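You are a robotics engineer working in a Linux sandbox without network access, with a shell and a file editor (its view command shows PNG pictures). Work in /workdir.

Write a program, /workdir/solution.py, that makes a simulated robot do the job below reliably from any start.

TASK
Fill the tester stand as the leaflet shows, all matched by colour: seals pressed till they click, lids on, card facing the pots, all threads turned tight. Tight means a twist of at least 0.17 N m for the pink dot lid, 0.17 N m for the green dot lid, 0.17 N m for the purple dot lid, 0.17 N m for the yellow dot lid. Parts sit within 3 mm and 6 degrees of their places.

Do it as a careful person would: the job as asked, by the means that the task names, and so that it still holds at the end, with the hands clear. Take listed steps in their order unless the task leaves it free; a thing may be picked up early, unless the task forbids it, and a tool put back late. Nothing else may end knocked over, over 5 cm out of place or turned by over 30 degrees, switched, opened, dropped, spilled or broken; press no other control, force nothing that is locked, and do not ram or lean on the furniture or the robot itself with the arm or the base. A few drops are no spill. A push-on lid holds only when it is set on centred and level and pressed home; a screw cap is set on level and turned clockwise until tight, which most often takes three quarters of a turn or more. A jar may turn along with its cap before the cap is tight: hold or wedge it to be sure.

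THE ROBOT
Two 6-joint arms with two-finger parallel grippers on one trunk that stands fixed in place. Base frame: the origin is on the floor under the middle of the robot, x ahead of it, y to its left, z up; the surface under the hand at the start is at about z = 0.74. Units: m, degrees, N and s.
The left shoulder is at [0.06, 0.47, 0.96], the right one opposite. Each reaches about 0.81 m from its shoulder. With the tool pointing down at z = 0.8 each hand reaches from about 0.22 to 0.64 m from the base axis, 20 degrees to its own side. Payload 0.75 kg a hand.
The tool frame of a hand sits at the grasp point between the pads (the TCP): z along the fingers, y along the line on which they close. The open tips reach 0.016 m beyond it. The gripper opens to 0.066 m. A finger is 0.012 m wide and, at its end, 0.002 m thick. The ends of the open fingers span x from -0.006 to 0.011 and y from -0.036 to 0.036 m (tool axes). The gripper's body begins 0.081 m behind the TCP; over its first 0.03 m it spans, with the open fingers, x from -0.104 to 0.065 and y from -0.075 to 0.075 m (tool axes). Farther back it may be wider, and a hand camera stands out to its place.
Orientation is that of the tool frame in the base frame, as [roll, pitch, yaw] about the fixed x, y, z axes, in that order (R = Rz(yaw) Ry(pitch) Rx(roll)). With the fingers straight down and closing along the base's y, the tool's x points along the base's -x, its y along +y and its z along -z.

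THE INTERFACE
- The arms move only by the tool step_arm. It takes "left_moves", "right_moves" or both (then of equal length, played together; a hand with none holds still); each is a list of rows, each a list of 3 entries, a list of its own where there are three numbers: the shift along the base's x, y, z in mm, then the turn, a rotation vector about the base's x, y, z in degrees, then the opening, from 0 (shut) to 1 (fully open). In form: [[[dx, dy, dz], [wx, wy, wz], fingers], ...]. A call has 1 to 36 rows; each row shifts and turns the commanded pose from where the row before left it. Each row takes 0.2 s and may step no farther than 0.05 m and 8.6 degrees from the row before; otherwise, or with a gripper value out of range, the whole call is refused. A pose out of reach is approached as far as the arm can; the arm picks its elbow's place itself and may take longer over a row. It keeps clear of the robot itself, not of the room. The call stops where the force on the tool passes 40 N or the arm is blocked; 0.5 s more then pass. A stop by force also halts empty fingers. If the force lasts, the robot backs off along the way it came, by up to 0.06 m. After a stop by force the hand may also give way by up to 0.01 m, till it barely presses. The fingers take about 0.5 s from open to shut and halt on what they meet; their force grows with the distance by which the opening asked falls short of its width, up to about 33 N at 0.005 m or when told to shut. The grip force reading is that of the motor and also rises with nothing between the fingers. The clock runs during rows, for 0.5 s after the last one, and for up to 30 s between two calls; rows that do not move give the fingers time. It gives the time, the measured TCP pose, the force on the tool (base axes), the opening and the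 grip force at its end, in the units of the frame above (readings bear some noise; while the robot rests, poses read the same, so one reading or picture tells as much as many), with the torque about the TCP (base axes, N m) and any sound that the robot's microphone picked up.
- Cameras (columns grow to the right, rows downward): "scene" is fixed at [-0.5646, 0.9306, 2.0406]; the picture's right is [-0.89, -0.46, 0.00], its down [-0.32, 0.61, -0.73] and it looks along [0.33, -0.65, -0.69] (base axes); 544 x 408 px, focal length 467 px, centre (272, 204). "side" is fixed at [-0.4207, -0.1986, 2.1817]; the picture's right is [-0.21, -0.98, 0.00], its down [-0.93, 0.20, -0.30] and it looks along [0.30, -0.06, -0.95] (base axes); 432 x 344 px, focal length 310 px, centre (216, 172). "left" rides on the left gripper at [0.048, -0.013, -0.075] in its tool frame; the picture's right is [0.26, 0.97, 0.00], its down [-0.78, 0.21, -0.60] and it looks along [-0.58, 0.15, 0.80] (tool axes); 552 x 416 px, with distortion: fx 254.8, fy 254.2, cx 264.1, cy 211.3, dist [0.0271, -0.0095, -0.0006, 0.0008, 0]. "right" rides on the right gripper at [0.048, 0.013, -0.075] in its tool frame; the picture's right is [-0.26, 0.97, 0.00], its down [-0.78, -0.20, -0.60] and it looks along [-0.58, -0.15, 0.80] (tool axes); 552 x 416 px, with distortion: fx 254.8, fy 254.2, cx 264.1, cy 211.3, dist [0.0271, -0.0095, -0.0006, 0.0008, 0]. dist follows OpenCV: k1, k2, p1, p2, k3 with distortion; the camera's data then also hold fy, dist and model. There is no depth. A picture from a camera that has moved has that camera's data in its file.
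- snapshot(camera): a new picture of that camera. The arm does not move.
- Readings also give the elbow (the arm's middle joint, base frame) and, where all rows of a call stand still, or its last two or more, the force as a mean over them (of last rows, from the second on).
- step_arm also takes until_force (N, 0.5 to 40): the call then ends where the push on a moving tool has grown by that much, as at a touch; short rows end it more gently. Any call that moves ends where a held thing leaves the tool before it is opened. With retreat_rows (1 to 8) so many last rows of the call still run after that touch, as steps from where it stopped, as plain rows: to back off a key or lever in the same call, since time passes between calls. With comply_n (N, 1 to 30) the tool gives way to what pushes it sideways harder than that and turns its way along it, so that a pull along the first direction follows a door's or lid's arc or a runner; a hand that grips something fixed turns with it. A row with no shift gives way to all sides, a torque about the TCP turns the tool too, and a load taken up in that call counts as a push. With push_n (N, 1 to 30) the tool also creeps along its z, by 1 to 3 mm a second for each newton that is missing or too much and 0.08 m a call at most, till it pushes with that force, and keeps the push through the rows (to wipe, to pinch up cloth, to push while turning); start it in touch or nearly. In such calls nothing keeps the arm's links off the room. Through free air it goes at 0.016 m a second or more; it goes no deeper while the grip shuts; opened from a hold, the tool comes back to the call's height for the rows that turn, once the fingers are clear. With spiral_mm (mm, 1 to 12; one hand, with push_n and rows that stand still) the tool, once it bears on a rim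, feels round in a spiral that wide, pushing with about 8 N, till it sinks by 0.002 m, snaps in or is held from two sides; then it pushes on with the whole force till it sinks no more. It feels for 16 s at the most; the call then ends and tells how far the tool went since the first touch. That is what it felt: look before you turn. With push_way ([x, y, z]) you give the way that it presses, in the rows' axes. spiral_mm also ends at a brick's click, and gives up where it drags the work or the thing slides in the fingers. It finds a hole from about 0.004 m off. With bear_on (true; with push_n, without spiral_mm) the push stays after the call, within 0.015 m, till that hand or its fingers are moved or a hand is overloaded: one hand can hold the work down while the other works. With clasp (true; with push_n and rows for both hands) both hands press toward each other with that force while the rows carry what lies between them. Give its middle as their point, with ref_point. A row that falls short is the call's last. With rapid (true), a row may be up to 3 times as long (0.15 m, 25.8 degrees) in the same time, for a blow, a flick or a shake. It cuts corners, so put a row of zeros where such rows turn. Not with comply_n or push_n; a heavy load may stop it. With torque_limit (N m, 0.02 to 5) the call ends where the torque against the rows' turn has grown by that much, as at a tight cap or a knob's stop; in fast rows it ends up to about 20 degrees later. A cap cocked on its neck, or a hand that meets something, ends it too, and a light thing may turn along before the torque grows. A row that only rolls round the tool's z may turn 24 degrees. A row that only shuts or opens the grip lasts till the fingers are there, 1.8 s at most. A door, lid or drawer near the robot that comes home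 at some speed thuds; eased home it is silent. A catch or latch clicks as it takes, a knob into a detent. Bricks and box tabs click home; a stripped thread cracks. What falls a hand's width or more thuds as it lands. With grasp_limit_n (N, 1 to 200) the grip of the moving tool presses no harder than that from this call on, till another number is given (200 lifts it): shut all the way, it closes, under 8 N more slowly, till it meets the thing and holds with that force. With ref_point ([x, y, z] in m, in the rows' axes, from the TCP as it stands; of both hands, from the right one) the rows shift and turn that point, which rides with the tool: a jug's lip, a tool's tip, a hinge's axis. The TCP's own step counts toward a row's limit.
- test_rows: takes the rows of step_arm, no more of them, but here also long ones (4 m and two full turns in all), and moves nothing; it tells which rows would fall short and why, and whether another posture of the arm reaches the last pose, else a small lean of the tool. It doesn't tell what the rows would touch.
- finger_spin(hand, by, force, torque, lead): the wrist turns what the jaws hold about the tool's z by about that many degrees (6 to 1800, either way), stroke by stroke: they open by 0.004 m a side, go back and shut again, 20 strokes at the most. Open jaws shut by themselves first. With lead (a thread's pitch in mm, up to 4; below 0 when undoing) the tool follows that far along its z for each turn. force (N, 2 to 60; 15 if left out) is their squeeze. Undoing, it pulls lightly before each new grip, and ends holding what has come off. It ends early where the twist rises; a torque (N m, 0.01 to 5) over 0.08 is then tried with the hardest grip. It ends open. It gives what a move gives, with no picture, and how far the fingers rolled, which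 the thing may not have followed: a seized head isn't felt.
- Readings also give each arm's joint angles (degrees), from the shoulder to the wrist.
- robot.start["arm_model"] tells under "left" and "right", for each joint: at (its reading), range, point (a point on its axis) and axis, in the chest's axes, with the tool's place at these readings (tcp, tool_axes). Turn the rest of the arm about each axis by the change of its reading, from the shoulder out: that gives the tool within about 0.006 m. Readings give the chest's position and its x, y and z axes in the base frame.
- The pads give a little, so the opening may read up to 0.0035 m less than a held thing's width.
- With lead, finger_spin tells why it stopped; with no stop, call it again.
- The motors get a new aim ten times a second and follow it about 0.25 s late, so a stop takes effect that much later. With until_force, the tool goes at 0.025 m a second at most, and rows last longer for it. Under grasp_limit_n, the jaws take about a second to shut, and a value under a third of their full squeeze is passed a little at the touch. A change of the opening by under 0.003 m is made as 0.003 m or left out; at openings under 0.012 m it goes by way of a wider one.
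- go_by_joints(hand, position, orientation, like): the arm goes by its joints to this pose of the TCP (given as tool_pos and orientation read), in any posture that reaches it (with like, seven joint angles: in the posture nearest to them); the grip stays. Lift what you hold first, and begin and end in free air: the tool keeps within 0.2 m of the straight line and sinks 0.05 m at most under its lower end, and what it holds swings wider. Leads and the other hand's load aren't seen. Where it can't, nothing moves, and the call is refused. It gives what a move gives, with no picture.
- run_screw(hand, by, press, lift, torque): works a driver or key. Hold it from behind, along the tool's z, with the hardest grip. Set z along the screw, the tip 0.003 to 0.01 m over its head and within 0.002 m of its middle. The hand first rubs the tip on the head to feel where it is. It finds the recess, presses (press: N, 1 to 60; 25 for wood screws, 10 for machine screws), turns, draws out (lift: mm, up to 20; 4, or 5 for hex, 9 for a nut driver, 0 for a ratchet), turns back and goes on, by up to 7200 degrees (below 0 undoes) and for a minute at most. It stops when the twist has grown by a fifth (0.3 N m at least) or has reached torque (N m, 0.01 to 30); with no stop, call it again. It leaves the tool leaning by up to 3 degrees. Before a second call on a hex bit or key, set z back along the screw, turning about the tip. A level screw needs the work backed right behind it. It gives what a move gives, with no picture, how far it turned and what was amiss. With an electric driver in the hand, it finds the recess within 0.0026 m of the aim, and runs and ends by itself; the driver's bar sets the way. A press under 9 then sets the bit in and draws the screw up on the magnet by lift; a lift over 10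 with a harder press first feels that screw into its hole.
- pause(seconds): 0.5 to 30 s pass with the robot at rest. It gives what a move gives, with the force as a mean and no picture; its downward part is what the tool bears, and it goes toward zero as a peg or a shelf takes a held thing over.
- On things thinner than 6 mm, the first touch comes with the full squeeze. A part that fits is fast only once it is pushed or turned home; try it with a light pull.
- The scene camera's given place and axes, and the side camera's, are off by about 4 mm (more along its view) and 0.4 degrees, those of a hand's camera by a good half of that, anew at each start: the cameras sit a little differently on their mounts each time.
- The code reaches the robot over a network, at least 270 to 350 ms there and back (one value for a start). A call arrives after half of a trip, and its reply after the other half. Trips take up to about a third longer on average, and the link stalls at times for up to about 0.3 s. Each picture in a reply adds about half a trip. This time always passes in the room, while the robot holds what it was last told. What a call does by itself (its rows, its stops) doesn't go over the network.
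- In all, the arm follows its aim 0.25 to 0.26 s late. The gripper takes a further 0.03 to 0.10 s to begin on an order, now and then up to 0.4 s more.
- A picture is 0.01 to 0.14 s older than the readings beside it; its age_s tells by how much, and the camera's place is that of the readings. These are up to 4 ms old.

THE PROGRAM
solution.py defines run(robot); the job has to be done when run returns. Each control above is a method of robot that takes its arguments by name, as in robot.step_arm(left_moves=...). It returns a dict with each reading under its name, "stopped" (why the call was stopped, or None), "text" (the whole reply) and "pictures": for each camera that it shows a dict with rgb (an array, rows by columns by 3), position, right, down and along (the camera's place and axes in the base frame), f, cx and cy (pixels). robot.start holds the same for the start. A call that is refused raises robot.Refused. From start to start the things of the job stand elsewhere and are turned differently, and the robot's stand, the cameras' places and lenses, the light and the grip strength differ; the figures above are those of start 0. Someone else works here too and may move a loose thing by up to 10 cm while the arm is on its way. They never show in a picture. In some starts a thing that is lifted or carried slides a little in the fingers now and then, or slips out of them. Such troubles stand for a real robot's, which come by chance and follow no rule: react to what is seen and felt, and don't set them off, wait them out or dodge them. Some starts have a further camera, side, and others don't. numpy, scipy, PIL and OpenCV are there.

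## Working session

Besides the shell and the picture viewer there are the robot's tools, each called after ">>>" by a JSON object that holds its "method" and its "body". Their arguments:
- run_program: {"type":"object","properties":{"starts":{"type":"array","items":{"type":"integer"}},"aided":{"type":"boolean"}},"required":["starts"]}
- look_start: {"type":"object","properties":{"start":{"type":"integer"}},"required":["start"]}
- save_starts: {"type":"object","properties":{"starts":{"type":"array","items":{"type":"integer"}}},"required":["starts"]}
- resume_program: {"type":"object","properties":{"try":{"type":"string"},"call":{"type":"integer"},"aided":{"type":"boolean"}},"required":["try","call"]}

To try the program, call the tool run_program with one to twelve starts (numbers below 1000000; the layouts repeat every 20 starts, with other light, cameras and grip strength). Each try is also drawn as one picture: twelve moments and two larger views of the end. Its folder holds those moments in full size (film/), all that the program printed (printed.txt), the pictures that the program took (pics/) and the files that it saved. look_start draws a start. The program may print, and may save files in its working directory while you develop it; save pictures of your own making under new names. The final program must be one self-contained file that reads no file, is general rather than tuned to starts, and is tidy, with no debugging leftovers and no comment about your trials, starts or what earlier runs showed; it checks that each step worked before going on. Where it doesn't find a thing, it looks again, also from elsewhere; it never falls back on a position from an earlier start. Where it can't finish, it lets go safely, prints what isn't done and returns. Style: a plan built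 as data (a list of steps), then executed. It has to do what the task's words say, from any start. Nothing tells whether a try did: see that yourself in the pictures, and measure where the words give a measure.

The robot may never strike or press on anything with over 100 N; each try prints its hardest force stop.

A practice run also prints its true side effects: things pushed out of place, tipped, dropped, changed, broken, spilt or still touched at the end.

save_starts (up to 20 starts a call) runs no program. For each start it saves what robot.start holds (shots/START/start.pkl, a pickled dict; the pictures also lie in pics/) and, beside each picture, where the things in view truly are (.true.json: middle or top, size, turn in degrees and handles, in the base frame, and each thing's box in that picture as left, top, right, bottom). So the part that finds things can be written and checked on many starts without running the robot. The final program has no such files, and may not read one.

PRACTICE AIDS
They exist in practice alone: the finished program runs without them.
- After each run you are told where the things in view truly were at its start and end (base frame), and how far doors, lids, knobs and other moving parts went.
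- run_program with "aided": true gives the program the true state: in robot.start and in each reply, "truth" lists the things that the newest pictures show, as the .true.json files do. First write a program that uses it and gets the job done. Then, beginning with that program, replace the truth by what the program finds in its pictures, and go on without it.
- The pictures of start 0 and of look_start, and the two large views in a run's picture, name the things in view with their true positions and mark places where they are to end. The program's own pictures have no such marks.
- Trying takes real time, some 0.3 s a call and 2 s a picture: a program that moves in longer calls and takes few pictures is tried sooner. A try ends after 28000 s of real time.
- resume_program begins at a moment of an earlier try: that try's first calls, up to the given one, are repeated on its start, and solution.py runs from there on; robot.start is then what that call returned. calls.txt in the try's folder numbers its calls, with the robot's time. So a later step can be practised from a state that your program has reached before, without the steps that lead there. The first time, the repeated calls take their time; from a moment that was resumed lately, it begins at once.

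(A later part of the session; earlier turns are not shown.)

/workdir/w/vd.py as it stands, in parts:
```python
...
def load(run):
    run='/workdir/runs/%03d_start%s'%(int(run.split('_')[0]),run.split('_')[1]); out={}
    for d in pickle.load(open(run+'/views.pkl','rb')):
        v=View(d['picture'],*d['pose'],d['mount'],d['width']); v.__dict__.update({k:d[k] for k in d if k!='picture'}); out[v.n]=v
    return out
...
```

```bash
cd /workdir/runs; for s in 105 106 109 112 113 114; do echo "#### $s"; grep -E "DROP|grasp|set_upright|TROUBLE|sits|>>" 034_start$s/trace.txt | grep -v "injected" | cut -c1-150 | awk 'NR>1' | head -36; done
```

```text
#### 105
[58 98s] DROP pink pot 1 7 est c[485.4,350.7,846.2] t0 true c[471.0,330.0,765.0] t0
[66 108s]   grasp pink pot left hand tilt 1 tau 0 est c[470.7,331.6,764.6] t1 true c[471.0,330.0,765.0] t0
[78 128s] DROP pink pot 0 2 est c[329.2,146.0,846.4] t0 true c[331.0,150.0,773.0] t0
[87 143s]   grasp pink pot left hand tilt 2 tau 0 est c[330.2,152.8,774.3] t2 true c[331.0,150.0,773.0] t0
[108 175s]   sits True
[108 175s]   grasp green pot left hand tilt 0 tau 0 est c[402.0,346.7,766.2] t0 true c[402.0,348.0,765.0] t0
[121 196s] DROP green pot 3 7 est c[401.9,349.0,845.2] t1 true c[366.0,229.0,772.0] t79
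[130 207s]   grasp green pot left hand tilt 44 tau 41 est c[367.0,229.3,767.6] t85 true c[366.0,229.0,772.0] t79
[143 231s] DROP green pot 0 3 est c[366.4,236.6,790.8] t79 true c[367.0,230.0,771.0] t80
[151 244s]   grasp green pot left hand tilt 46 tau 36 est c[365.8,230.2,768.9] t81 true c[367.0,230.0,771.0] t80
[174 283s]   sits True
[174 283s]   grasp purple pot left hand tilt 0 tau 0 est c[487.6,263.7,765.2] t0 true c[486.0,265.0,765.0] t0
[187 304s] DROP purple pot 0 8 est c[483.4,268.5,844.4] t0 true c[484.0,269.0,765.0] t0
[196 316s]   grasp purple pot left hand tilt 0 tau 0 est c[483.6,269.5,767.5] t0 true c[484.0,269.0,765.0] t0
[207 334s] DROP purple pot 2 8 est c[482.3,271.4,846.2] t0 true c[447.0,193.0,767.0] t18
[215 346s]   grasp purple pot left hand tilt 18 tau 0 est c[446.8,193.0,768.7] t18 true c[447.0,193.0,767.0] t18
[238 381s]   sits True
[238 381s]   grasp yellow pot left hand tilt 12 tau 12 est c[403.3,262.6,765.6] t0 true c[402.0,265.0,765.0] t0
[251 404s] DROP yellow pot 5 9 est c[401.8,268.7,845.1] t0 true c[494.0,147.0,764.0] t92
[262 424s]   grasp yellow pot left hand tilt 49 tau 41 est c[495.5,148.9,760.6] t91 true c[494.0,147.0,764.0] t92
[270 444s] TROUBLE the fingers closed on the wrong width
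[277 457s]   grasp yellow pot left hand tilt 49 tau 44 est c[495.0,152.0,760.4] t94 true c[495.0,149.0,764.0] t92
[292 485s] DROP yellow pot 7 22 est c[498.9,163.3,848.4] t93 true c[471.0,-3.0,764.0] t90
[301 501s]   grasp yellow pot right hand tilt 15 tau 80 est c[471.6,-4.7,758.2] t92 true c[471.0,-3.0,764.0] t90
[318 536s]   set_upright yellow pot est c[481.2,0.6,774.2] t29 true c[460.0,14.0,761.0] t0
[324 549s]   grasp yellow pot left hand tilt 9 tau 9 est c[459.9,16.7,761.4] t0 true c[460.0,14.0,761.0] t0
[351 609s]   sits True
[351 609s]   grasp pink seal right hand tilt 29 tau 29 est c[578.7,-176.1,753.9] t0 true c[582.0,-178.0,752.0] t0
[369 645s] DROP pink seal 0 12 est c[592.4,-192.4,832.4] t1 true c[586.0,-181.0,752.0] t0
[377 655s] TROUBLE no hand can take the pink seal
[384 665s] TROUBLE no hand can take the pink seal
[391 676s] TROUBLE no hand can take the pink seal
[398 686s] TROUBLE no hand can take the pink seal
[406 697s] TROUBLE no hand can take the pink seal
#### 106
[56 94s] DROP pink pot 4 8 est c[440.1,368.4,847.6] t1 true c[447.0,144.0,764.0] t90
[64 106s]   grasp pink pot left hand tilt 43 tau 44 est c[448.0,145.8,763.9] t88 true c[447.0,144.0,764.0] t90
[77 134s] DROP pink pot 11 19 est c[463.3,148.9,847.7] t90 true c[403.0,45.0,764.0] t92
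[85 147s]   grasp pink pot left hand tilt 16 tau 80 est c[404.4,48.7,760.4] t93 true c[403.0,45.0,764.0] t92
[103 180s]   set_upright pink pot est c[438.9,3.2,771.8] t26 true c[423.0,7.0,761.0] t0
[108 190s]   grasp pink pot left hand tilt 3 tau 2 est c[422.9,11.4,761.8] t0 true c[423.0,7.0,761.0] t0
[129 220s]   sits True
[129 220s]   grasp green pot left hand tilt 0 tau 0 est c[352.2,363.9,766.9] t0 true c[354.0,367.0,765.0] t0
[142 242s] DROP green pot 2 9 est c[347.0,370.7,846.6] t0 true c[332.0,313.0,765.0] t0
[150 252s]   grasp green pot left hand tilt 1 tau 0 est c[331.9,312.9,766.2] t1 true c[332.0,313.0,765.0] t0
[162 273s] DROP green pot 1 2 est c[298.2,39.0,843.6] t0 true c[298.0,35.0,773.0] t0
[171 287s]   grasp green pot left hand tilt 7 tau 0 est c[298.3,39.0,774.7] t7 true c[298.0,35.0,773.0] t0
[190 317s]   sits True
[190 317s]   grasp purple pot left hand tilt 0 tau 0 est c[437.8,280.6,765.2] t0 true c[438.0,283.0,765.0] t0
[194 325s] TROUBLE the purple pot is not where it was
[197 330s]   grasp purple pot left hand tilt 0 tau 0 est c[459.9,330.8,767.2] t0 true c[462.0,328.0,765.0] t0
[209 348s] DROP purple pot 1 10 est c[460.5,330.8,845.1] t0 true c[449.0,291.0,765.0] t0
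[217 358s]   grasp purple pot left hand tilt 0 tau 0 est c[449.3,293.5,766.6] t0 true c[449.0,291.0,765.0] t0
[228 379s] DROP purple pot 4 9 est c[448.3,293.4,844.4] t0 true c[370.0,173.0,764.0] t90
[237 393s]   grasp purple pot left hand tilt 47 tau 42 est c[370.8,174.5,764.7] t89 true c[370.0,173.0,764.0] t90
[237 393s] TROUBLE the purple pot is not where it was
[243 406s]   grasp purple pot left hand tilt 50 tau 39 est c[371.0,175.4,764.7] t89 true c[370.0,173.0,764.0] t90
[244 414s]   >> left hand out of reach, approached as far as the arm can: row 15 (row 15: the arm would meet the robot's body; short by 0.003 m and 5.
[246 416s]   >> left hand out of reach, approached as far as the arm can: row 1 (row 1: the arm would meet the robot's body; short by 0.007 m and 5.0 
[248 419s]   >> left hand out of reach, approached as far as the arm can: row 1 (row 1: the arm would meet the robot's body; short by 0.012 m and 7.0 
[250 421s]   >> left hand out of reach, approached as far as the arm can: row 1 (row 1: the arm would meet the robot's body; short by 0.008 m and 5.0 
[252 424s]   >> left hand out of reach, approached as far as the arm can: row 1 (row 1: the arm would meet the robot's body; short by 0.016 m and 7.0 
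[253 425s]   >> left hand out of reach, approached as far as the arm can: row 1 (row 1: the arm would meet the robot's body; short by 0.012 m and 4.0 
[254 426s]   >> left hand out of reach, approached as far as the arm can: row 1 (row 1: the arm would meet the robot's body; short by 0.006 m and 7.0 
[255 428s] TROUBLE the fingers closed on the wrong width
[256 429s]   >> left hand out of reach, approached as far as the arm can: row 1 (row 1: the arm would meet the robot's body; short by 0.005 m and 1.0 
[264 443s]   grasp purple pot left hand tilt 48 tau 42 est c[371.2,173.8,762.5] t90 true c[370.0,173.0,764.0] t90
[266 453s]   >> left hand out of reach, approached as far as the arm can: row 4 (row 4: the arm would meet the robot's body; short by 0.012 m and 0.0 
[268 455s]   >> left hand out of reach, approached as far as the arm can: row 1 (row 1: the arm would meet the robot's body; short by 0.012 m and 1.0 
[270 458s]   >> left hand out of reach, approached as far as the arm can: row 1 (row 1: the arm would meet the robot's body; short by 0.018 m and 1.0 
[272 460s]   >> left hand out of reach, approached as far as the arm can: row 1 (row 1: the arm would meet the robot's body; short by 0.011 m and 1.0 
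#### 109
[70 112s] DROP pink pot 5 7 est c[502.2,327.0,845.4] t0 true c[388.0,175.0,771.0] t14
[78 124s]   grasp pink pot left hand tilt 14 tau 0 est c[387.9,177.6,771.1] t14 true c[388.0,175.0,771.0] t14
[101 157s]   sits True
[101 157s]   grasp green pot left hand tilt 0 tau 0 est c[405.5,317.6,765.5] t0 true c[404.0,317.0,765.0] t0
[113 176s] DROP green pot 1 3 est c[404.5,317.1,787.0] t1 true c[405.0,316.0,765.0] t0
[121 185s]   grasp green pot left hand tilt 0 tau 0 est c[402.4,316.9,765.9] t0 true c[405.0,316.0,765.0] t0
[132 203s] DROP green pot 1 8 est c[399.9,317.1,845.3] t1 true c[399.0,298.0,765.0] t0
[140 214s]   grasp green pot left hand tilt 0 tau 0 est c[396.7,298.6,766.0] t0 true c[399.0,298.0,765.0] t0
[161 244s]   sits True
[161 244s]   grasp purple pot left hand tilt 0 tau 0 est c[501.8,243.8,764.6] t0 true c[499.0,243.0,765.0] t0
[174 265s] DROP purple pot 2 9 est c[497.3,241.9,845.6] t0 true c[447.0,124.0,764.0] t92
[183 278s]   grasp purple pot right hand tilt 49 tau 45 est c[446.5,122.9,760.1] t94 true c[447.0,124.0,764.0] t92
[199 311s] DROP purple pot 13 17 est c[443.8,125.8,850.2] t91 true c[334.0,-44.0,778.0] t80
[207 322s]   grasp purple pot right hand tilt 51 tau 45 est c[331.1,-39.1,778.7] t96 true c[334.0,-44.0,778.0] t80
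[219 348s]   >> stopped in row 1 (right hand): the held thing left the tool; the commanded pose is now the measured one
[219 348s] TROUBLE the right hand was stopped in row 1 (right hand): the held thing left the tool; the commanded pose is now the measured one
[227 360s]   grasp purple pot left hand tilt 2 tau 0 est c[333.0,-35.2,774.4] t2 true c[334.0,-37.0,773.0] t0
[251 398s]   sits True
[251 398s]   grasp yellow pot left hand tilt 17 tau 17 est c[406.0,233.8,764.8] t0 true c[404.0,233.0,765.0] t0
[264 420s] DROP yellow pot 1 9 est c[406.5,236.3,845.0] t0 true c[404.0,212.0,765.0] t0
[272 430s]   grasp yellow pot left hand tilt 17 tau 18 est c[402.8,213.5,765.9] t0 true c[404.0,212.0,765.0] t0
[283 449s] DROP yellow pot 4 9 est c[404.8,213.9,844.9] t0 true c[362.0,74.0,786.0] t14
[294 470s]   grasp yellow pot right hand tilt 14 tau 3 est c[358.4,80.8,794.5] t13 true c[362.0,74.0,786.0] t14
[323 515s]   sits True
[323 515s]   grasp pink seal right hand tilt 18 tau 18 est c[584.2,-234.8,754.0] t0 true c[583.0,-241.0,752.0] t0
[336 535s] DROP pink seal 1 11 est c[584.7,-235.6,831.8] t0 true c[568.0,-222.0,752.0] t0
[344 545s]   grasp pink seal right hand tilt 3 tau 180 est c[565.4,-220.8,753.3] t176 true c[568.0,-222.0,752.0] t0
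[361 575s]   set_upright pink seal est c[438.3,-34.5,752.4] t128 true c[444.0,-30.0,748.0] t0
[366 583s]   grasp pink seal right hand tilt 5 tau 140 est c[441.5,-25.7,744.4] t134 true c[444.0,-30.0,748.0] t0
[382 610s]   set_upright pink seal est c[440.8,-40.2,754.2] t87 true c[441.0,-29.0,748.0] t0
[387 618s]   grasp pink seal left hand tilt 11 tau 12 est c[438.1,-25.4,749.5] t1 true c[441.0,-29.0,748.0] t0
[413 657s]   sits True
[420 666s]   >> heard: snap
[422 669s]   grasp purple seal right hand tilt 0 tau 0 est c[515.7,-235.7,752.9] t0 true c[514.0,-240.0,752.0] t0
[438 696s] DROP purple seal 5 7 est c[517.6,-236.6,835.2] t0 true c[423.0,-107.0,748.0] t180
[447 707s]   grasp purple seal right hand tilt 2 tau 0 est c[422.9,-103.0,751.6] t2 true c[423.0,-107.0,748.0] t180
#### 112
[56 94s] DROP pink pot 0 2 est c[384.2,109.0,846.4] t0 true c[383.0,116.0,773.0] t0
[65 107s]   grasp pink pot left hand tilt 3 tau 0 est c[382.9,111.3,774.0] t3 true c[383.0,116.0,773.0] t0
[84 138s]   sits True
[84 138s]   grasp green pot left hand tilt 0 tau 0 est c[453.8,305.8,764.5] t0 true c[452.0,308.0,765.0] t0
[97 160s]   >> heard: thud, thud
[97 160s] DROP green pot 4 7 est c[452.5,306.0,844.7] t0 true c[265.0,-39.0,24.0] t90
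[109 180s]   grasp green pot right hand tilt 40 tau 12 est c[426.3,-245.5,745.2] t52 true c[265.0,-39.0,24.0] t90
[133 222s] TROUBLE the green pot is not where it was
[156 263s]   grasp green pot right hand tilt 41 tau 15 est c[427.7,-249.9,746.1] t56 true c[265.0,-39.0,24.0] t90
[178 303s] TROUBLE the green pot is not where it was
[210 352s] TROUBLE the green pot is nowhere to be seen
[233 388s]   grasp green pot right hand tilt 41 tau 15 est c[431.1,-248.7,745.0] t56 true c[265.0,-39.0,24.0] t90
[255 429s] TROUBLE the green pot is not where it was
[278 470s]   grasp green pot right hand tilt 40 tau 14 est c[429.7,-251.8,745.8] t55 true c[265.0,-39.0,24.0] t90
[312 529s] TROUBLE the green pot is nowhere to be seen
#### 113
[76 129s] DROP pink pot 1 2 est c[343.5,133.3,845.6] t0 true c[332.0,133.0,773.0] t0
[85 142s]   grasp pink pot left hand tilt 1 tau 0 est c[336.5,138.7,774.9] t1 true c[332.0,133.0,773.0] t0
[104 172s]   sits True
[104 172s]   grasp green pot left hand tilt 0 tau 0 est c[403.5,349.0,765.4] t0 true c[398.0,347.0,765.0] t0
[108 180s] TROUBLE the green pot is not where it was
[111 185s]   grasp green pot left hand tilt 0 tau 0 est c[450.5,334.1,766.2] t0 true c[450.0,334.0,765.0] t0
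[123 204s] DROP green pot 6 8 est c[451.1,334.9,846.7] t0 true c[363.0,191.0,775.0] t116
[131 216s]   grasp green pot left hand tilt 36 tau 89 est c[366.7,194.6,771.3] t119 true c[363.0,191.0,775.0] t116
[138 233s] TROUBLE the green pot is not where it was
[145 246s]   grasp green pot left hand tilt 34 tau 89 est c[365.9,195.0,771.4] t120 true c[363.0,191.0,775.0] t116
[159 276s] DROP green pot 10 13 est c[353.2,195.3,856.1] t119 true c[640.0,-38.0,764.0] t88
[169 294s]   grasp green pot right hand tilt 49 tau 140 est c[638.4,-42.5,765.6] t94 true c[640.0,-38.0,764.0] t88
[191 337s]   set_upright green pot est c[442.2,-3.4,771.5] t84 true c[434.0,2.0,764.0] t90
[196 346s]   grasp green pot left hand tilt 48 tau 45 est c[430.2,4.3,761.8] t92 true c[434.0,2.0,764.0] t90
[218 392s] TROUBLE the stand is not where it was
[230 411s]   sits True
[230 411s]   grasp purple pot left hand tilt 0 tau 0 est c[489.3,264.6,765.2] t0 true c[482.0,263.0,765.0] t0
[245 436s] DROP purple pot 8 9 est c[483.1,264.7,846.4] t2 true c[344.0,4.0,781.0] t0
[256 457s]   grasp purple pot left hand tilt 3 tau 0 est c[346.1,13.3,776.1] t3 true c[344.0,4.0,781.0] t0
[281 496s]   sits True
[281 496s]   grasp yellow pot left hand tilt 12 tau 12 est c[404.2,264.4,765.2] t0 true c[398.0,263.0,765.0] t0
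[294 520s] DROP yellow pot 7 9 est c[398.6,263.5,845.6] t0 true c[361.0,24.0,789.0] t74
[305 542s]   grasp yellow pot left hand tilt 51 tau 20 est c[369.0,24.3,779.6] t71 true c[361.0,24.0,789.0] t74
[319 576s] DROP yellow pot 10 12 est c[349.2,26.7,850.3] t74 true c[309.0,-66.0,781.0] t0
[332 604s]   grasp yellow pot right hand tilt 0 tau 0 est c[303.5,-65.4,783.4] t0 true c[309.0,-66.0,781.0] t0
[353 639s]   sits True
[353 639s]   grasp pink seal right hand tilt 20 tau 20 est c[564.6,-197.1,752.3] t0 true c[588.0,-184.0,752.0] t0
[368 664s] DROP pink seal 9 11 est c[588.7,-186.4,833.1] t0 true c[379.0,66.0,776.0] t0
[378 681s]   grasp pink seal left hand tilt 4 tau 0 est c[383.0,70.2,777.5] t4 true c[379.0,66.0,776.0] t0
[402 716s]   sits True
[409 726s]   >> heard: snap
[411 729s]   grasp purple seal right hand tilt 0 tau 0 est c[503.2,-206.7,750.8] t0 true c[521.0,-199.0,752.0] t0
[429 760s] DROP purple seal 6 7 est c[522.3,-198.1,836.2] t0 true c[348.0,-51.0,768.0] t0
[437 771s]   grasp purple seal left hand tilt 8 tau 0 est c[342.6,-50.4,773.6] t8 true c[348.0,-51.0,768.0] t0
[454 806s] TROUBLE the purple seal is not where it was
[465 831s]   grasp purple seal right hand tilt 7 tau 0 est c[342.8,-51.7,771.8] t7 true c[348.0,-51.0,768.0] t0
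#### 114
[62 105s] TROUBLE the pink pot is not where it was
[65 110s]   grasp pink pot left hand tilt 0 tau 0 est c[470.3,322.7,764.3] t0 true c[469.0,321.0,765.0] t0
[77 128s] DROP pink pot 3 6 est c[471.7,321.7,846.2] t0 true c[438.0,139.0,761.0] t180
[85 139s]   grasp pink pot left hand tilt 13 tau 159 est c[439.9,138.9,759.7] t173 true c[438.0,139.0,761.0] t180
[97 162s] DROP pink pot 11 14 est c[437.9,137.0,854.6] t179 true c[458.0,131.0,761.0] t0
[104 173s]   grasp pink pot left hand tilt 1 tau 0 est c[458.7,132.0,761.2] t1 true c[458.0,131.0,761.0] t0
[125 203s]   sits True
[125 203s]   grasp green pot left hand tilt 0 tau 0 est c[401.7,352.0,765.2] t0 true c[404.0,347.0,765.0] t0
[138 224s] DROP green pot 3 8 est c[405.3,346.1,847.7] t0 true c[327.0,198.0,761.0] t180
[146 234s]   grasp green pot left hand tilt 16 tau 140 est c[329.1,190.2,755.4] t155 true c[327.0,198.0,761.0] t180
[160 260s] DROP green pot 2 12 est c[325.8,197.9,854.0] t175 true c[303.0,311.0,764.0] t90
[168 270s]   grasp green pot left hand tilt 46 tau 44 est c[305.2,309.3,759.2] t91 true c[303.0,311.0,764.0] t90
[175 286s]   >> stopped in row 7 (left hand): the force on the tool passed its limit at 41 N (the readings are from after the stop); the commanded pos
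[175 286s] TROUBLE the left hand was stopped in row 7 (left hand): the force on the tool passed its limit at 41 N (the readings are from after the sto
[183 297s]   grasp green pot left hand tilt 46 tau 45 est c[305.0,310.1,760.1] t91 true c[303.0,311.0,764.0] t90
[191 314s]   >> stopped in row 7 (left hand): the force on the tool passed its limit at 42 N (the readings are from after the stop); the commanded pos
[191 314s] TROUBLE the left hand was stopped in row 7 (left hand): the force on the tool passed its limit at 42 N (the readings are from after the sto
[199 324s]   grasp green pot left hand tilt 46 tau 45 est c[305.2,309.6,760.3] t91 true c[303.0,311.0,764.0] t90
[207 342s]   >> stopped in row 7 (left hand): the force on the tool passed its limit at 41 N (the readings are from after the stop); the commanded pos
[207 342s] TROUBLE the left hand was stopped in row 7 (left hand): the force on the tool passed its limit at 41 N (the readings are from after the sto
[215 353s]   grasp green pot left hand tilt 46 tau 45 est c[304.4,310.2,760.8] t91 true c[303.0,311.0,764.0] t90
[221 368s]   >> stopped in row 7 (left hand): the force on the tool passed its limit at 42 N (the readings are from after the stop); the commanded pos
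[221 368s] TROUBLE the left hand was stopped in row 7 (left hand): the force on the tool passed its limit at 42 N (the readings are from after the sto
```

```bash
cd /workdir/runs; grep -E "=====|DROP|grasp|set_upright|TROUBLE|sits|>>|astray" 034_start107/trace.txt | grep -v "injected" | cut -c1-150 | head -30;  sed -n 1,1000p 034_start107/trace.txt | tail -30 | cut -c1-160; grep -h DROP 034*/trace.txt | cut -c1-120
```

```text
[0 0s] ===== 0 survey
[29 43s] ===== 1 bring_stand
[40 61s]   >> right hand out of reach, approached as far as the arm can: row 1 (row 1: joint 2 at its end (1 is at the shoulder); short by 0.006 m and
[82 138s] TROUBLE the stand is not where it was
[85 143s] ===== 1 bring_stand
[219 350s] TROUBLE the stand does not come within reach
[221 354s] ===== 1 bring_stand
[357 560s] TROUBLE the stand does not come within reach
[359 564s] ===== 1 bring_stand
[495 770s] TROUBLE the stand does not come within reach
[497 774s] ===== 1 bring_stand
[616 956s] ===== 2 set_on pot pink
[616 956s]   grasp pink pot left hand tilt 0 tau 0 est c[490.7,260.8,764.9] t0 true c[487.0,262.0,765.0] t0
[631 983s] DROP pink pot 2 7 est c[487.0,263.7,846.0] t0 true c[452.0,217.0,765.0] t0
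[635 989s] ===== 2 set_on pot pink
[637 991s]   astray pink pot True est c[458.4,218.8,762.3] t2 true c[452.0,217.0,765.0] t0
[639 995s]   astray pink pot True est c[452.4,219.4,765.7] t1 true c[452.0,217.0,765.0] t0
[639 995s]   grasp pink pot left hand tilt 1 tau 0 est c[452.4,219.4,765.7] t1 true c[452.0,217.0,765.0] t0
[641 1000s]   astray pink pot True est c[451.7,218.4,764.8] t1 true c[452.0,217.0,765.0] t0
[649 1014s] DROP pink pot 2 3 est c[450.9,219.1,783.3] t1 true c[451.0,218.0,765.0] t0
[616 956s]   grasp pink pot left hand tilt 0 tau 0 est c[490.7,260.8,764.9] t0 true c[487.0,262.0,765.0] t0
[616 956s] find stand left
[619 963s]   l see stand [1.0] d[-11.3,4.0,-0.0] tilt1.2 err[-0.5,-1.1,-0.0] yaw0.6
[619 963s] approach left pink pot
[622 968s]   l see pink pot [0.96] d[-3.3,2.6,0.7] tilt0.0 err[0.4,1.3,0.6]
[622 968s]   q [-25.  36.  83.  -2.  62.   7.] left lean[ 1.9 -1.1  0. ] roll-1.1 rise-1.0
[625 973s]   settled off [-0.3,0.1,-1.1]
[628 976s]   l see pink pot [1.0] d[-0.4,0.4,-1.1] tilt0.5 err[-0.3,1.5,-1.1]
[628 976s]   held [3.0,0.2,33.7] w 0.0475
[631 983s] DROP pink pot 2 7 est c[487.0,263.7,846.0] t0 true c[452.0,217.0,765.0] t0
[631 983s] TROUBLE the left hand was stopped: injected drop
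[633 987s]   z 0.8569
[635 989s] ===== 2 set_on pot pink
[635 989s] find pink pot
[637 991s]   l see pink pot [0.03, 1.0] d[79.1,94.8,-2.7] tilt2.2 err[7.2,1.8,-2.7]
[637 991s]   astray pink pot True est c[458.4,218.8,762.3] t2 true c[452.0,217.0,765.0] t0
[639 995s]   l see pink pot [0.98] d[-6.5,0.9,3.4] tilt1.3 err[0.8,2.7,0.7]
[639 995s]   astray pink pot True est c[452.4,219.4,765.7] t1 true c[452.0,217.0,765.0] t0
[639 995s]   grasp pink pot left hand tilt 1 tau 0 est c[452.4,219.4,765.7] t1 true c[452.0,217.0,765.0] t0
[639 995s] approach left pink pot
[641 1000s]   l see pink pot [0.99] d[-0.8,-0.9,-0.9] tilt1.1 err[-0.0,1.7,-0.2]
[641 1000s]   astray pink pot True est c[451.7,218.4,764.8] t1 true c[452.0,217.0,765.0] t0
[641 1000s]   q [-32.  33.  88.  -1.  59. -21.] left lean[ 1.9 -1.1  0. ] roll-1.1 rise-1.0
[644 1006s]   settled off [-0.5,0.1,0.6]
[647 1009s]   l see pink pot [0.92] d[0.7,-0.2,-0.2] tilt1.2 err[0.1,1.4,-0.7]
[647 1009s]   held [2.2,-0.1,34.9] w 0.0475
[649 1014s] DROP pink pot 2 3 est c[450.9,219.1,783.3] t1 true c[451.0,218.0,765.0] t0
[649 1014s] TROUBLE the left hand was stopped: injected drop
[651 1018s]   z 0.8676
[654 1022s] cac[-256,176,-8] t3
[77 124s] DROP pink pot 2 7 est c[442.5,349.1,844.0] t0 true c[407.0,298.0,765.0] t0
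[96 156s] DROP pink pot 2 5 est c[409.0,296.7,844.5] t0 true c[399.0,242.0,768.0] t90
[58 98s] DROP pink pot 1 7 est c[485.4,350.7,846.2] t0 true c[471.0,330.0,765.0] t0
[78 128s] DROP pink pot 0 2 est c[329.2,146.0,846.4] t0 true c[331.0,150.0,773.0] t0
[121 196s] DROP green pot 3 7 est c[401.9,349.0,845.2] t1 true c[366.0,229.0,772.0] t79
[143 231s] DROP green pot 0 3 est c[366.4,236.6,790.8] t79 true c[367.0,230.0,771.0] t80
[187 304s] DROP purple pot 0 8 est c[483.4,268.5,844.4] t0 true c[484.0,269.0,765.0] t0
[207 334s] DROP purple pot 2 8 est c[482.3,271.4,846.2] t0 true c[447.0,193.0,767.0] t18
[251 404s] DROP yellow pot 5 9 est c[401.8,268.7,845.1] t0 true c[494.0,147.0,764.0] t92
[292 485s] DROP yellow pot 7 22 est c[498.9,163.3,848.4] t93 true c[471.0,-3.0,764.0] t90
[369 645s] DROP pink seal 0 12 est c[592.4,-192.4,832.4] t1 true c[586.0,-181.0,752.0] t0
[56 94s] DROP pink pot 4 8 est c[440.1,368.4,847.6] t1 true c[447.0,144.0,764.0] t90
[77 134s] DROP pink pot 11 19 est c[463.3,148.9,847.7] t90 true c[403.0,45.0,764.0] t92
[142 242s] DROP green pot 2 9 est c[347.0,370.7,846.6] t0 true c[332.0,313.0,765.0] t0
[162 273s] DROP green pot 1 2 est c[298.2,39.0,843.6] t0 true c[298.0,35.0,773.0] t0
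[209 348s] DROP purple pot 1 10 est c[460.5,330.8,845.1] t0 true c[449.0,291.0,765.0] t0
[228 379s] DROP purple pot 4 9 est c[448.3,293.4,844.4] t0 true c[370.0,173.0,764.0] t90
[631 983s] DROP pink pot 2 7 est c[487.0,263.7,846.0] t0 true c[452.0,217.0,765.0] t0
[649 1014s] DROP pink pot 2 3 est c[450.9,219.1,783.3] t1 true c[451.0,218.0,765.0] t0
[70 112s] DROP pink pot 5 7 est c[502.2,327.0,845.4] t0 true c[388.0,175.0,771.0] t14
[113 176s] DROP green pot 1 3 est c[404.5,317.1,787.0] t1 true c[405.0,316.0,765.0] t0
[132 203s] DROP green pot 1 8 est c[399.9,317.1,845.3] t1 true c[399.0,298.0,765.0] t0
[174 265s] DROP purple pot 2 9 est c[497.3,241.9,845.6] t0 true c[447.0,124.0,764.0] t92
[199 311s] DROP purple pot 13 17 est c[443.8,125.8,850.2] t91 true c[334.0,-44.0,778.0] t80
[264 420s] DROP yellow pot 1 9 est c[406.5,236.3,845.0] t0 true c[404.0,212.0,765.0] t0
[283 449s] DROP yellow pot 4 9 est c[404.8,213.9,844.9] t0 true c[362.0,74.0,786.0] t14
[336 535s] DROP pink seal 1 11 est c[584.7,-235.6,831.8] t0 true c[568.0,-222.0,752.0] t0
[438 696s] DROP purple seal 5 7 est c[517.6,-236.6,835.2] t0 true c[423.0,-107.0,748.0] t180
[78 129s] DROP pink pot 2 7 est c[389.8,359.0,847.5] t0 true c[350.0,309.0,765.0] t0
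[97 158s] DROP pink pot 5 6 est c[349.1,308.0,846.2] t0 true c[261.0,204.0,768.0] t74
[80 135s] DROP pink pot 0 2 est c[231.4,66.7,844.0] t0 true c[235.0,65.0,773.0] t0
[56 94s] DROP pink pot 0 2 est c[384.2,109.0,846.4] t0 true c[383.0,116.0,773.0] t0
[97 160s] DROP green pot 4 7 est c[452.5,306.0,844.7] t0 true c[265.0,-39.0,24.0] t90
[76 129s] DROP pink pot 1 2 est c[343.5,133.3,845.6] t0 true c[332.0,133.0,773.0] t0
[123 204s] DROP green pot 6 8 est c[451.1,334.9,846.7] t0 true c[363.0,191.0,775.0] t116
[159 276s] DROP green pot 10 13 est c[353.2,195.3,856.1] t119 true c[640.0,-38.0,764.0] t88
[245 436s] DROP purple pot 8 9 est c[483.1,264.7,846.4] t2 true c[344.0,4.0,781.0] t0
[294 520s] DROP yellow pot 7 9 est c[398.6,263.5,845.6] t0 true c[361.0,24.0,789.0] t74
[319 576s] DROP yellow pot 10 12 est c[349.2,26.7,850.3] t74 true c[309.0,-66.0,781.0] t0
[368 664s] DROP pink seal 9 11 est c[588.7,-186.4,833.1] t0 true c[379.0,66.0,776.0] t0
[429 760s] DROP purple seal 6 7 est c[522.3,-198.1,836.2] t0 true c[348.0,-51.0,768.0] t0
[77 128s] DROP pink pot 3 6 est c[471.7,321.7,846.2] t0 true c[438.0,139.0,761.0] t180
[97 162s] DROP pink pot 11 14 est c[437.9,137.0,854.6] t179 true c[458.0,131.0,761.0] t0
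[138 224s] DROP green pot 3 8 est c[405.3,346.1,847.7] t0 true c[327.0,198.0,761.0] t180
[160 260s] DROP green pot 2 12 est c[325.8,197.9,854.0] t175 true c[303.0,311.0,764.0] t90
[71 122s] DROP pink pot 3 7 est c[489.0,360.0,845.4] t0 true c[437.0,258.0,768.0] t90
[91 161s] DROP pink pot 4 18 est c[432.8,261.0,845.6] t91 true c[444.0,264.0,774.0] t62
[61 98s] DROP pink pot 6 7 est c[461.1,360.4,845.3] t0 true c[261.0,174.0,784.0] t90
```

```bash
cd /workdir/runs; grep -vE "^\S+ \S+ find|settled" 034_start107/trace.txt | awk -F'[][ ]' '$2>=28 && $2<=165' | cut -c1-190 | head -90
```

```text
[29 43s]   r see pink seal [1.0, 0.45, 1.0, 1.0] d tilt0.0 err[4.9,-29.3,0.7]
[29 43s]   r see green seal [0.49, 1.0, 1.0] d tilt0.0 err[2.2,-17.6,0.9]
[29 43s]   r see purple seal [1.0, 0.54, 1.0, 1.0] d tilt0.0 err[3.3,-25.3,0.7]
[29 43s]   r see yellow seal [0.47, 1.0, 1.0] d tilt0.0 err[3.1,-21.5,1.0]
[29 43s]   r see pink lid [1.0, 1.0] d tilt0.0 err[0.6,-21.9,2.4]
[29 43s]   r see green lid [0.49, 1.0, 1.0, 1.0] d tilt0.0 err[5.0,-29.4,0.9]
[29 43s]   r see purple lid [1.0, 1.0] d tilt0.0 err[-1.2,-17.4,4.0]
[29 43s]   r see yellow lid [0.47, 1.0, 1.0, 1.0] d tilt0.0 err[3.8,-25.9,0.2]
[29 43s] ===== 1 bring_stand
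[29 43s] berth [ 0.352 -0.044  0.74 ]
[29 43s] drag_stand
[29 43s] approach right stand
[32 50s]   r see stand [0.76] d[-6.9,14.2,3.4] tilt1.6 err[1.3,0.0,3.4] yaw-3.5
[34 52s]   r see stand [0.92] d[-1.6,-2.4,2.6] tilt1.3 err[-0.7,-0.5,2.6] yaw-3.4
[34 52s]   q [ 45.  62.  37.  -1.  70. -42.] right lean[ 1.6 -1.8  0. ] roll1.0 rise0.3
[40 61s]   >> right hand out of reach, approached as far as the arm can: row 1 (row 1: joint 2 at its end (1 is at the shoulder); short by 0.006 m and 1.0 degrees)
[46 69s]   r see stand [0.8] d[10.1,-16.0,2.3] tilt0.5 err[9.3,-5.8,2.3] yaw-4.1
[46 69s] stand [ 0.5202 -0.0322  0.74  ] 176 true (array([ 0.513, -0.027,  0.74 ]), 180.0, 0)
[46 69s] drag_stand
[46 69s] approach right stand
[49 74s]   r see stand [0.85] d[-7.2,2.5,-2.0] tilt0.7 err[-0.0,-2.6,-2.0] yaw-3.1
[49 74s]   q [ 48.  53.  52.   4.  69. -41.] right lean[ 1.8 -2.1  0. ] roll1.0 rise-0.2
[62 105s]   r see stand [0.03, 0.02, 0.96] d[22.1,68.9,2.2] tilt0.3 err[14.3,-5.1,2.2] yaw-2.8
[62 105s] stand [ 0.3703 -0.0531  0.74  ] -94 true (array([ 0.357, -0.047,  0.74 ]), -91.0, 0)
[62 105s] drag_stand
[62 105s] approach right stand
[65 111s]   r see stand [0.88] d[-12.7,7.2,0.7] tilt0.5 err[0.6,1.1,0.7] yaw-2.5
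[67 113s]   r see stand [0.91] d[-0.3,-0.6,-1.1] tilt0.1 err[0.5,-0.1,-1.1] yaw-2.5
[67 113s]   q [56. 43. 71. -1. 67. 59.] right lean[ 1.4 -1.6  0. ] roll1.0 rise-1.0
[79 132s]   r see stand [0.97] d[14.7,-7.4,0.4] tilt0.4 err[11.4,-7.2,0.4] yaw-3.7
[79 132s] stand [ 0.3667 -0.0525  0.74  ] -94 true (array([ 0.356, -0.047,  0.74 ]), -90.0, 0)
[79 132s] drag_stand
[79 132s] approach right stand
[82 138s]   r see stand [0.0, 1.0] d[57.5,0.5,0.2] tilt0.4 err[1.2,-2.0,0.2] yaw-2.8
[82 138s] TROUBLE the stand is not where it was
[84 142s]   z 0.8102
[85 143s] ===== 1 bring_stand
[85 143s] drag_stand
[85 143s] approach right stand
[88 147s]   r see stand [0.9] d[-0.0,1.5,-0.8] tilt0.2 err[1.1,-0.9,-0.8] yaw-3.0
[88 147s]   q [50. 51. 57. -2. 74. 53.] right lean[ 1.6 -1.7  0. ] roll1.0 rise-1.1
[100 167s]   r see stand [0.98] d[15.7,-3.8,1.0] tilt0.1 err[12.3,-3.7,1.0] yaw-3.1
[100 167s] stand [ 0.3639 -0.0521  0.74  ] -93 true (array([ 0.352, -0.048,  0.74 ]), -90.0, 0)
[100 167s] drag_stand
[100 167s] approach right stand
[103 173s]   r see stand [0.87] d[-11.3,4.2,-0.5] tilt0.2 err[0.6,0.1,-0.5] yaw-2.0
[105 174s]   r see stand [0.9] d[0.1,-0.7,-0.3] tilt0.1 err[1.0,-0.8,-0.3] yaw-2.1
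[105 174s]   q [56. 42. 73. -1. 66. 58.] right lean[ 1.4 -1.7  0. ] roll1.0 rise-1.1
[117 193s]   r see stand [0.97] d[14.3,-6.4,0.8] tilt0.3 err[11.7,-6.2,0.8] yaw-3.5
[117 193s] stand [ 0.3652 -0.0511  0.74  ] -92 true (array([ 0.354, -0.046,  0.74 ]), -89.0, 0)
[117 193s] drag_stand
[117 193s] approach right stand
[120 198s]   r see stand [0.86] d[-9.6,5.6,-0.4] tilt0.4 err[1.6,0.5,-0.4] yaw-2.4
[122 200s]   r see stand [0.91] d[-0.7,-0.6,-0.6] tilt0.2 err[0.6,-0.5,-0.6] yaw-2.4
[122 200s]   q [56. 43. 72. -2. 67. 57.] right lean[ 1.4 -1.6  0. ] roll1.0 rise-1.1
[134 218s]   r see stand [0.97] d[13.8,-6.7,0.3] tilt0.4 err[10.9,-6.1,0.3] yaw-3.4
[134 218s] stand [ 0.3644 -0.0514  0.74  ] -92 true (array([ 0.354, -0.047,  0.74 ]), -89.0, 0)
[134 218s] drag_stand
[134 218s] approach right stand
[137 224s]   r see stand [0.87] d[-9.9,5.4,-0.5] tilt0.4 err[0.5,0.9,-0.5] yaw-2.4
[139 226s]   r see stand [0.9] d[0.4,-0.6,0.0] tilt0.0 err[1.1,-0.1,0.0] yaw-2.4
[139 226s]   q [56. 43. 72. -2. 67. 57.] right lean[ 1.4 -1.5  0. ] roll1.0 rise-1.2
[151 245s]   r see stand [0.97] d[13.1,-6.8,0.2] tilt0.3 err[11.5,-6.1,0.2] yaw-3.4
[151 245s] stand [ 0.3647 -0.0515  0.74  ] -92 true (array([ 0.353, -0.047,  0.74 ]), -89.0, 0)
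[151 245s] drag_stand
[151 245s] approach right stand
[154 250s]   r see stand [0.88] d[-9.7,5.4,-0.1] tilt0.3 err[2.0,0.9,-0.1] yaw-2.3
[156 253s]   r see stand [0.88] d[-0.4,-0.5,-0.6] tilt0.1 err[1.4,-0.1,-0.6] yaw-2.4
[156 253s]   q [56. 43. 72. -2. 67. 57.] right lean[ 1.3 -1.6  0. ] roll1.0 rise-1.0
```

View /workdir/runs/034_start107/film.png

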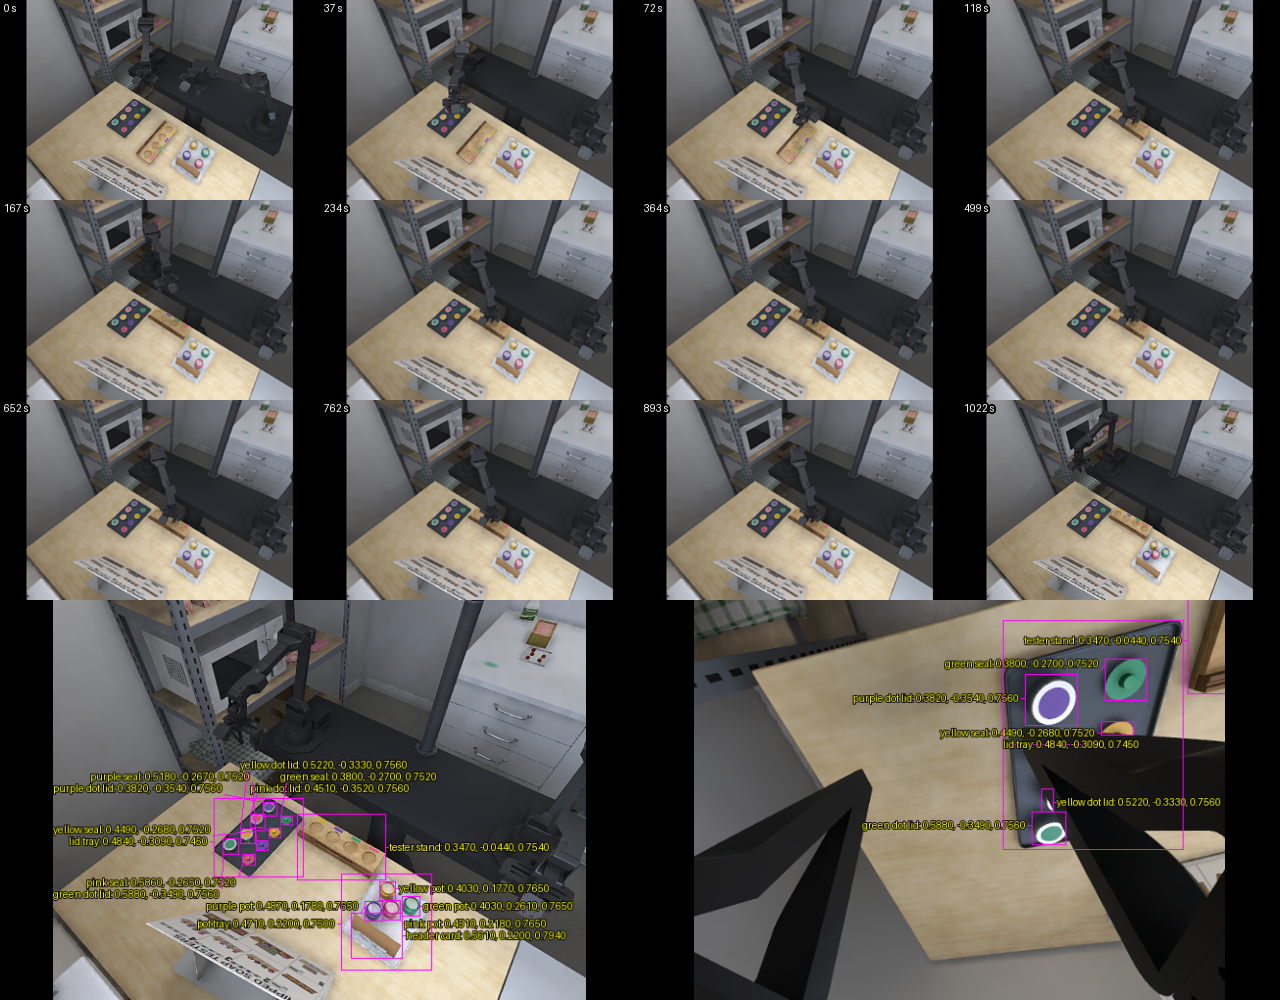

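```bash
cd /workdir/runs; awk -F'[][ ]' '$2>=151 && $2<=240' 034_start105/trace.txt | grep -vE "find|settled" | cut -c1-170 | head -75
```

```text
[151 244s]   l see green pot [0.63, 0.74, 0.66, 0.65, 0.7, 0.63, 0.69, 0.91] d[-2.2,1.0,9.9] tilt81.3 err[14.2,14.1,15.7]
[151 244s]   astray green pot True est c[365.8,230.2,768.9] t81 true c[367.0,230.0,771.0] t80
[151 244s]   grasp green pot left hand tilt 46 tau 36 est c[365.8,230.2,768.9] t81 true c[367.0,230.0,771.0] t80
[151 244s] approach left green pot
[155 254s]   l see green pot [0.98] d[-0.3,7.1,2.9] tilt80.7 err[13.9,21.2,18.7]
[155 254s]   astray green pot True est c[365.6,237.2,772.0] t80 true c[367.0,230.0,771.0] t80
[155 254s]   q [-66.  29. 115.  54.  59.  27.] left lean[1.7 0.7 0. ] roll-0.4 rise-0.3
[161 263s]   l see green pot [0.79] d[0.4,-0.1,-1.1] tilt80.9 err[15.0,20.3,16.4]
[161 263s]   held [15.8,0.1,31.2] w 0.0474
[165 271s]   l see stand [0.72] d[0.7,5.4,-1.6] tilt1.1 err[-0.1,7.2,-1.6] yaw1.2
[165 271s]   l see green pot [0.89] d[-0.6,-0.2,0.6] tilt1.5 err[-0.3,3.8,0.1]
[165 271s]   held [16.0,-0.0,30.3] w 0.0474
[168 274s]   l see stand [0.88] d[0.9,-0.6,-0.1] tilt0.4 err[1.4,4.9,-0.1] yaw1.6
[168 274s]   l see green pot [0.87] d[-0.5,-0.1,0.1] tilt0.8 err[-0.9,3.5,0.1]
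[168 274s]   held [16.3,-0.1,30.0] w 0.0474
[170 278s]   feel_in -0.2
[172 281s]   z 0.7860
[174 283s]   l see stand [0.79] d[-1.0,-0.2,-0.8] tilt0.1 err[0.7,4.3,-0.8] yaw1.3
[174 283s]   l see green pot [0.95] d[-0.6,-0.2,0.2] tilt0.5 err[-0.9,3.7,0.5]
[174 283s]   sits True
[174 283s] ===== 4 set_on pot purple
[174 283s]   grasp purple pot left hand tilt 0 tau 0 est c[487.6,263.7,765.2] t0 true c[486.0,265.0,765.0] t0
[174 283s] approach left purple pot
[178 290s]   l see purple pot [0.92] d[-2.6,1.8,2.0] tilt0.0 err[-1.0,0.5,2.3]
[178 290s]   q [-25.  35.  84.  -1.  61.   6.] left lean[ 1.3 -0.8  0. ] roll-0.4 rise1.2
[184 298s]   l see purple pot [0.93] d[0.6,-0.4,-1.1] tilt0.7 err[-0.3,0.9,1.9]
[184 298s]   held [2.8,-0.1,34.0] w 0.0476
[187 304s] DROP purple pot 0 8 est c[483.4,268.5,844.4] t0 true c[484.0,269.0,765.0] t0
[187 304s] TROUBLE the left hand was stopped: injected drop
[189 307s]   z 0.8601
[191 309s] ===== 4 set_on pot purple
[194 312s]   l see purple pot [0.0, 1.0] d[61.5,101.8,-1.4] tilt0.4 err[1.3,-1.0,-1.4]
[194 312s]   astray purple pot True est c[485.2,267.8,763.6] t0 true c[484.0,269.0,765.0] t0
[196 316s]   l see purple pot [0.96] d[-1.7,1.6,3.9] tilt0.2 err[-0.4,0.5,2.5]
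[196 316s]   astray purple pot True est c[483.6,269.5,767.5] t0 true c[484.0,269.0,765.0] t0
[196 316s]   grasp purple pot left hand tilt 0 tau 0 est c[483.6,269.5,767.5] t0 true c[484.0,269.0,765.0] t0
[196 316s] approach left purple pot
[198 320s]   l see purple pot [0.91, 0.92] d[-0.7,-0.2,-0.6] tilt0.4 err[-1.1,0.4,1.9]
[198 320s]   astray purple pot True est c[482.8,269.5,766.9] t0 true c[484.0,269.0,765.0] t0
[198 320s]   q [-25.  33.  87.  -1.  60.   6.] left lean[ 1.3 -0.8  0. ] roll-0.4 rise1.2
[204 328s]   l see purple pot [0.95] d[0.8,-0.4,-0.2] tilt0.4 err[-0.1,0.4,1.8]
[204 328s]   held [2.8,0.1,34.6] w 0.0476
[207 334s] DROP purple pot 2 8 est c[482.3,271.4,846.2] t0 true c[447.0,193.0,767.0] t18
[207 334s] TROUBLE the left hand was stopped: injected drop
[209 338s]   z 0.8575
[211 340s] ===== 4 set_on pot purple
[213 342s]   l see purple pot [0.04, 0.99] d[59.3,95.1,-0.9] tilt17.3 err[1.7,4.2,-2.9]
[213 342s]   astray purple pot True est c[448.3,190.9,763.1] t17 true c[447.0,193.0,767.0] t18
[215 346s]   l see purple pot [0.95, 0.94, 0.95, 0.93, 0.93, 0.93, 0.53, 0.92] d[-1.7,2.4,5.7] tilt18.1 err[-0.0,6.5,2.8]
[215 346s]   astray purple pot True est c[446.8,193.0,768.7] t18 true c[447.0,193.0,767.0] t18
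[215 346s]   grasp purple pot left hand tilt 18 tau 0 est c[446.8,193.0,768.7] t18 true c[447.0,193.0,767.0] t18
[215 346s] approach left purple pot
[219 354s]   l see purple pot [0.93, 0.7, 0.94, 0.79] d[-2.9,0.5,-0.5] tilt18.8 err[-2.9,7.0,2.2]
[219 354s]   astray purple pot True est c[444.2,193.3,768.1] t18 true c[447.0,193.0,767.0] t18
[219 354s]   q [-42.  45.  68.  12.  80. -13.] left lean[ 1.3 -0.8  0. ] roll-0.4 rise1.2
[225 363s]   l see purple pot [0.94] d[0.1,0.0,-0.3] tilt18.3 err[-3.2,8.6,2.0]
[225 363s]   held [2.7,0.0,31.3] w 0.0476
[229 369s]   l see stand [0.93] d[-3.7,-4.6,2.4] tilt1.0 err[-3.2,-0.3,2.4] yaw0.5
[229 369s]   l see purple pot [0.94] d[0.3,-0.0,0.0] tilt1.3 err[-1.0,1.4,0.4]
[229 369s]   held [2.5,-0.0,31.3] w 0.0476
[232 373s]   l see stand [1.0] d[-0.1,-0.0,-0.1] tilt0.2 err[-1.9,0.6,-0.1] yaw0.6
[232 373s]   l see purple pot [0.94] d[0.4,0.0,0.1] tilt0.8 err[-1.3,0.5,0.6]
[232 373s]   held [2.1,-0.0,31.2] w 0.0476
[234 376s]   feel_in -0.3
[236 379s]   z 0.7830
[238 381s]   l see stand [0.94] d[0.0,0.1,-0.5] tilt0.4 err[-1.8,0.9,-0.5] yaw0.4
[238 381s]   l see purple pot [0.89] d[0.9,-0.7,-0.0] tilt1.3 err[-0.0,-0.4,0.3]
[238 381s]   sits True
[238 381s] ===== 5 set_on pot yellow
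[238 381s]   grasp yellow pot left hand tilt 12 tau 12 est c[403.3,262.6,765.6] t0 true c[402.0,265.0,765.0] t0
[238 381s] approach left yellow pot
```

```bash
cd /workdir/w; cat > _q.py <<'E'
import pickle,sys,numpy as np
np.set_printoptions(precision=3,suppress=True,linewidth=200)
for s,ns in (('106',(244,246,250,266,270)),('110',(118,119)),('111',(98,99,100)),('116',(71,73,109,110)),('114',(174,175))):
    L=pickle.load(open(f'/workdir/runs/034_start{s}/log.pkl','rb'))
    for n in ns:
        r=L[n][2]; h='right' if s=='111' else 'left'
        print(s,n,r[h+'_tool_pos'],r[h+'_orientation'],r[h+'_joint angles'],r[h+'_elbow'],r[h+'_wrist_force'])
E
python _q.py; cat pv.py; cat sv.py
```

```text
106 244 [0.3277, 0.1798, 0.8154] [158.7, -38.2, 48.3] [67.3, 25.2, 0.0, 119.4, -62.0, 50.1, -23.9] [0.13, 0.302, 1.2061] [1.6, -1.8, 2.4]
106 246 [0.3295, 0.1765, 0.8156] [158.3, -38.5, 46.8] [67.3, 25.2, 0.0, 119.6, -63.7, 49.2, -23.9] [0.13, 0.302, 1.2061] [2.9, -4.4, -0.1]
106 250 [0.3308, 0.1751, 0.8158] [158.1, -38.6, 45.8] [67.2, 25.2, 0.0, 119.8, -64.8, 48.7, -23.9] [0.1302, 0.3029, 1.2061] [2.0, -3.7, 0.4]
106 266 [0.322, 0.1738, 0.8414] [174.9, -44.8, 3.0] [67.0, 16.4, 0.0, 129.5, -78.5, 39.9, -45.9] [0.115, 0.3399, 1.231] [0.6, -1.8, 3.0]
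106 270 [0.3217, 0.1722, 0.8399] [173.9, -44.7, 3.4] [67.0, 16.6, 0.0, 129.5, -79.5, 39.4, -44.6] [0.116, 0.338, 1.2298] [0.0, 0.6, 2.2]
110 118 [0.2348, 0.1321, 0.8203] [-179.7, 42.4, 177.6] [83.1, 21.6, 0.0, 124.4, -64.5, 47.4, 132.0] [0.0801, 0.305, 1.217] [-0.9, 0.6, 2.6]
110 119 [0.2352, 0.1324, 0.8199] [-179.6, 42.4, 177.7] [83.0, 21.7, 0.0, 124.5, -64.5, 47.3, 132.0] [0.0801, 0.305, 1.217] [-0.8, 0.5, 1.8]
111 98 [0.2264, 0.0818, 0.8216] [-170.9, 3.8, -113.2] [76.5, 53.5, 0.0, 50.3, -10.0, 74.2, 12.6] [0.1237, -0.2011, 1.0899] [-1.0, -2.2, 2.1]
111 99 [0.2266, 0.0812, 0.8207] [-170.8, 3.6, -113.2] [76.5, 53.6, 0.0, 50.3, -10.0, 74.3, 12.6] [0.1249, -0.2011, 1.09] [-1.0, -5.1, 0.6]
111 100 [0.2266, 0.0811, 0.8205] [-170.8, 3.6, -113.2] [76.5, 53.6, 0.0, 50.4, -10.0, 74.3, 12.6] [0.1249, -0.2011, 1.09] [-0.8, -4.4, 1.7]
116 71 [0.2093, 0.1653, 0.8691] [-178.8, -56.3, 0.1] [93.1, 16.8, 0.0, 129.7, -66.4, 64.8, -38.2] [0.052, 0.3261, 1.23] [0.1, 1.3, 2.2]
116 73 [0.209, 0.165, 0.8681] [-179.4, -56.3, 0.7] [93.2, 17.0, 0.0, 129.7, -66.6, 64.7, -37.7] [0.052, 0.3261, 1.23] [-0.5, 1.9, 1.5]
import sys,cv2,numpy as np,glob
# pv.py cols scale run_start:n,n  (pictures from pics/)
cols,S=int(sys.argv[1]),float(sys.argv[2]); ims=[]
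for a in sys.argv[3:]:
    run,ns=a.split(':'); d='/workdir/runs/%03d_start%s/pics/'%(int(run.split('_')[0]),run.split('_')[1])
    for n in ns.split(','):
        f=[f for f in glob.glob(d+'%03d_*.png'%int(n)) if 'left' in f or 'right' in f][0]
        im=cv2.resize(cv2.imread(f),None,fx=S,fy=S,interpolation=cv2.INTER_CUBIC); cv2.putText(im,run+':'+f.split('/')[-1],(4,16),0,.5,(0,255,255),2); ims.append(im)
while len(ims)%cols: ims.append(ims[0]*0)
cv2.imwrite('a.png',np.vstack([np.hstack(ims[i:i+cols]) for i in range(0,len(ims),cols)]))
from vd import *
# sv.py cols scale run:n,n,n ...
cols,S=int(sys.argv[1]),float(sys.argv[2]); ims=[]
for a in sys.argv[3:]:
    run,ns=a.split(':'); V=load(run); ims+=[show(V[int(n)],S) for n in ns.split(',')]
sheet(ims,cols)Traceback (most recent call last):
  File "/workdir/w/_q.py", line 7, in <module>
    print(s,n,r[h+'_tool_pos'],r[h+'_orientation'],r[h+'_joint angles'],r[h+'_elbow'],r[h+'_wrist_force'])
              ~^^^^^^^^^^^^^^^
KeyError: 'left_tool_pos'
```

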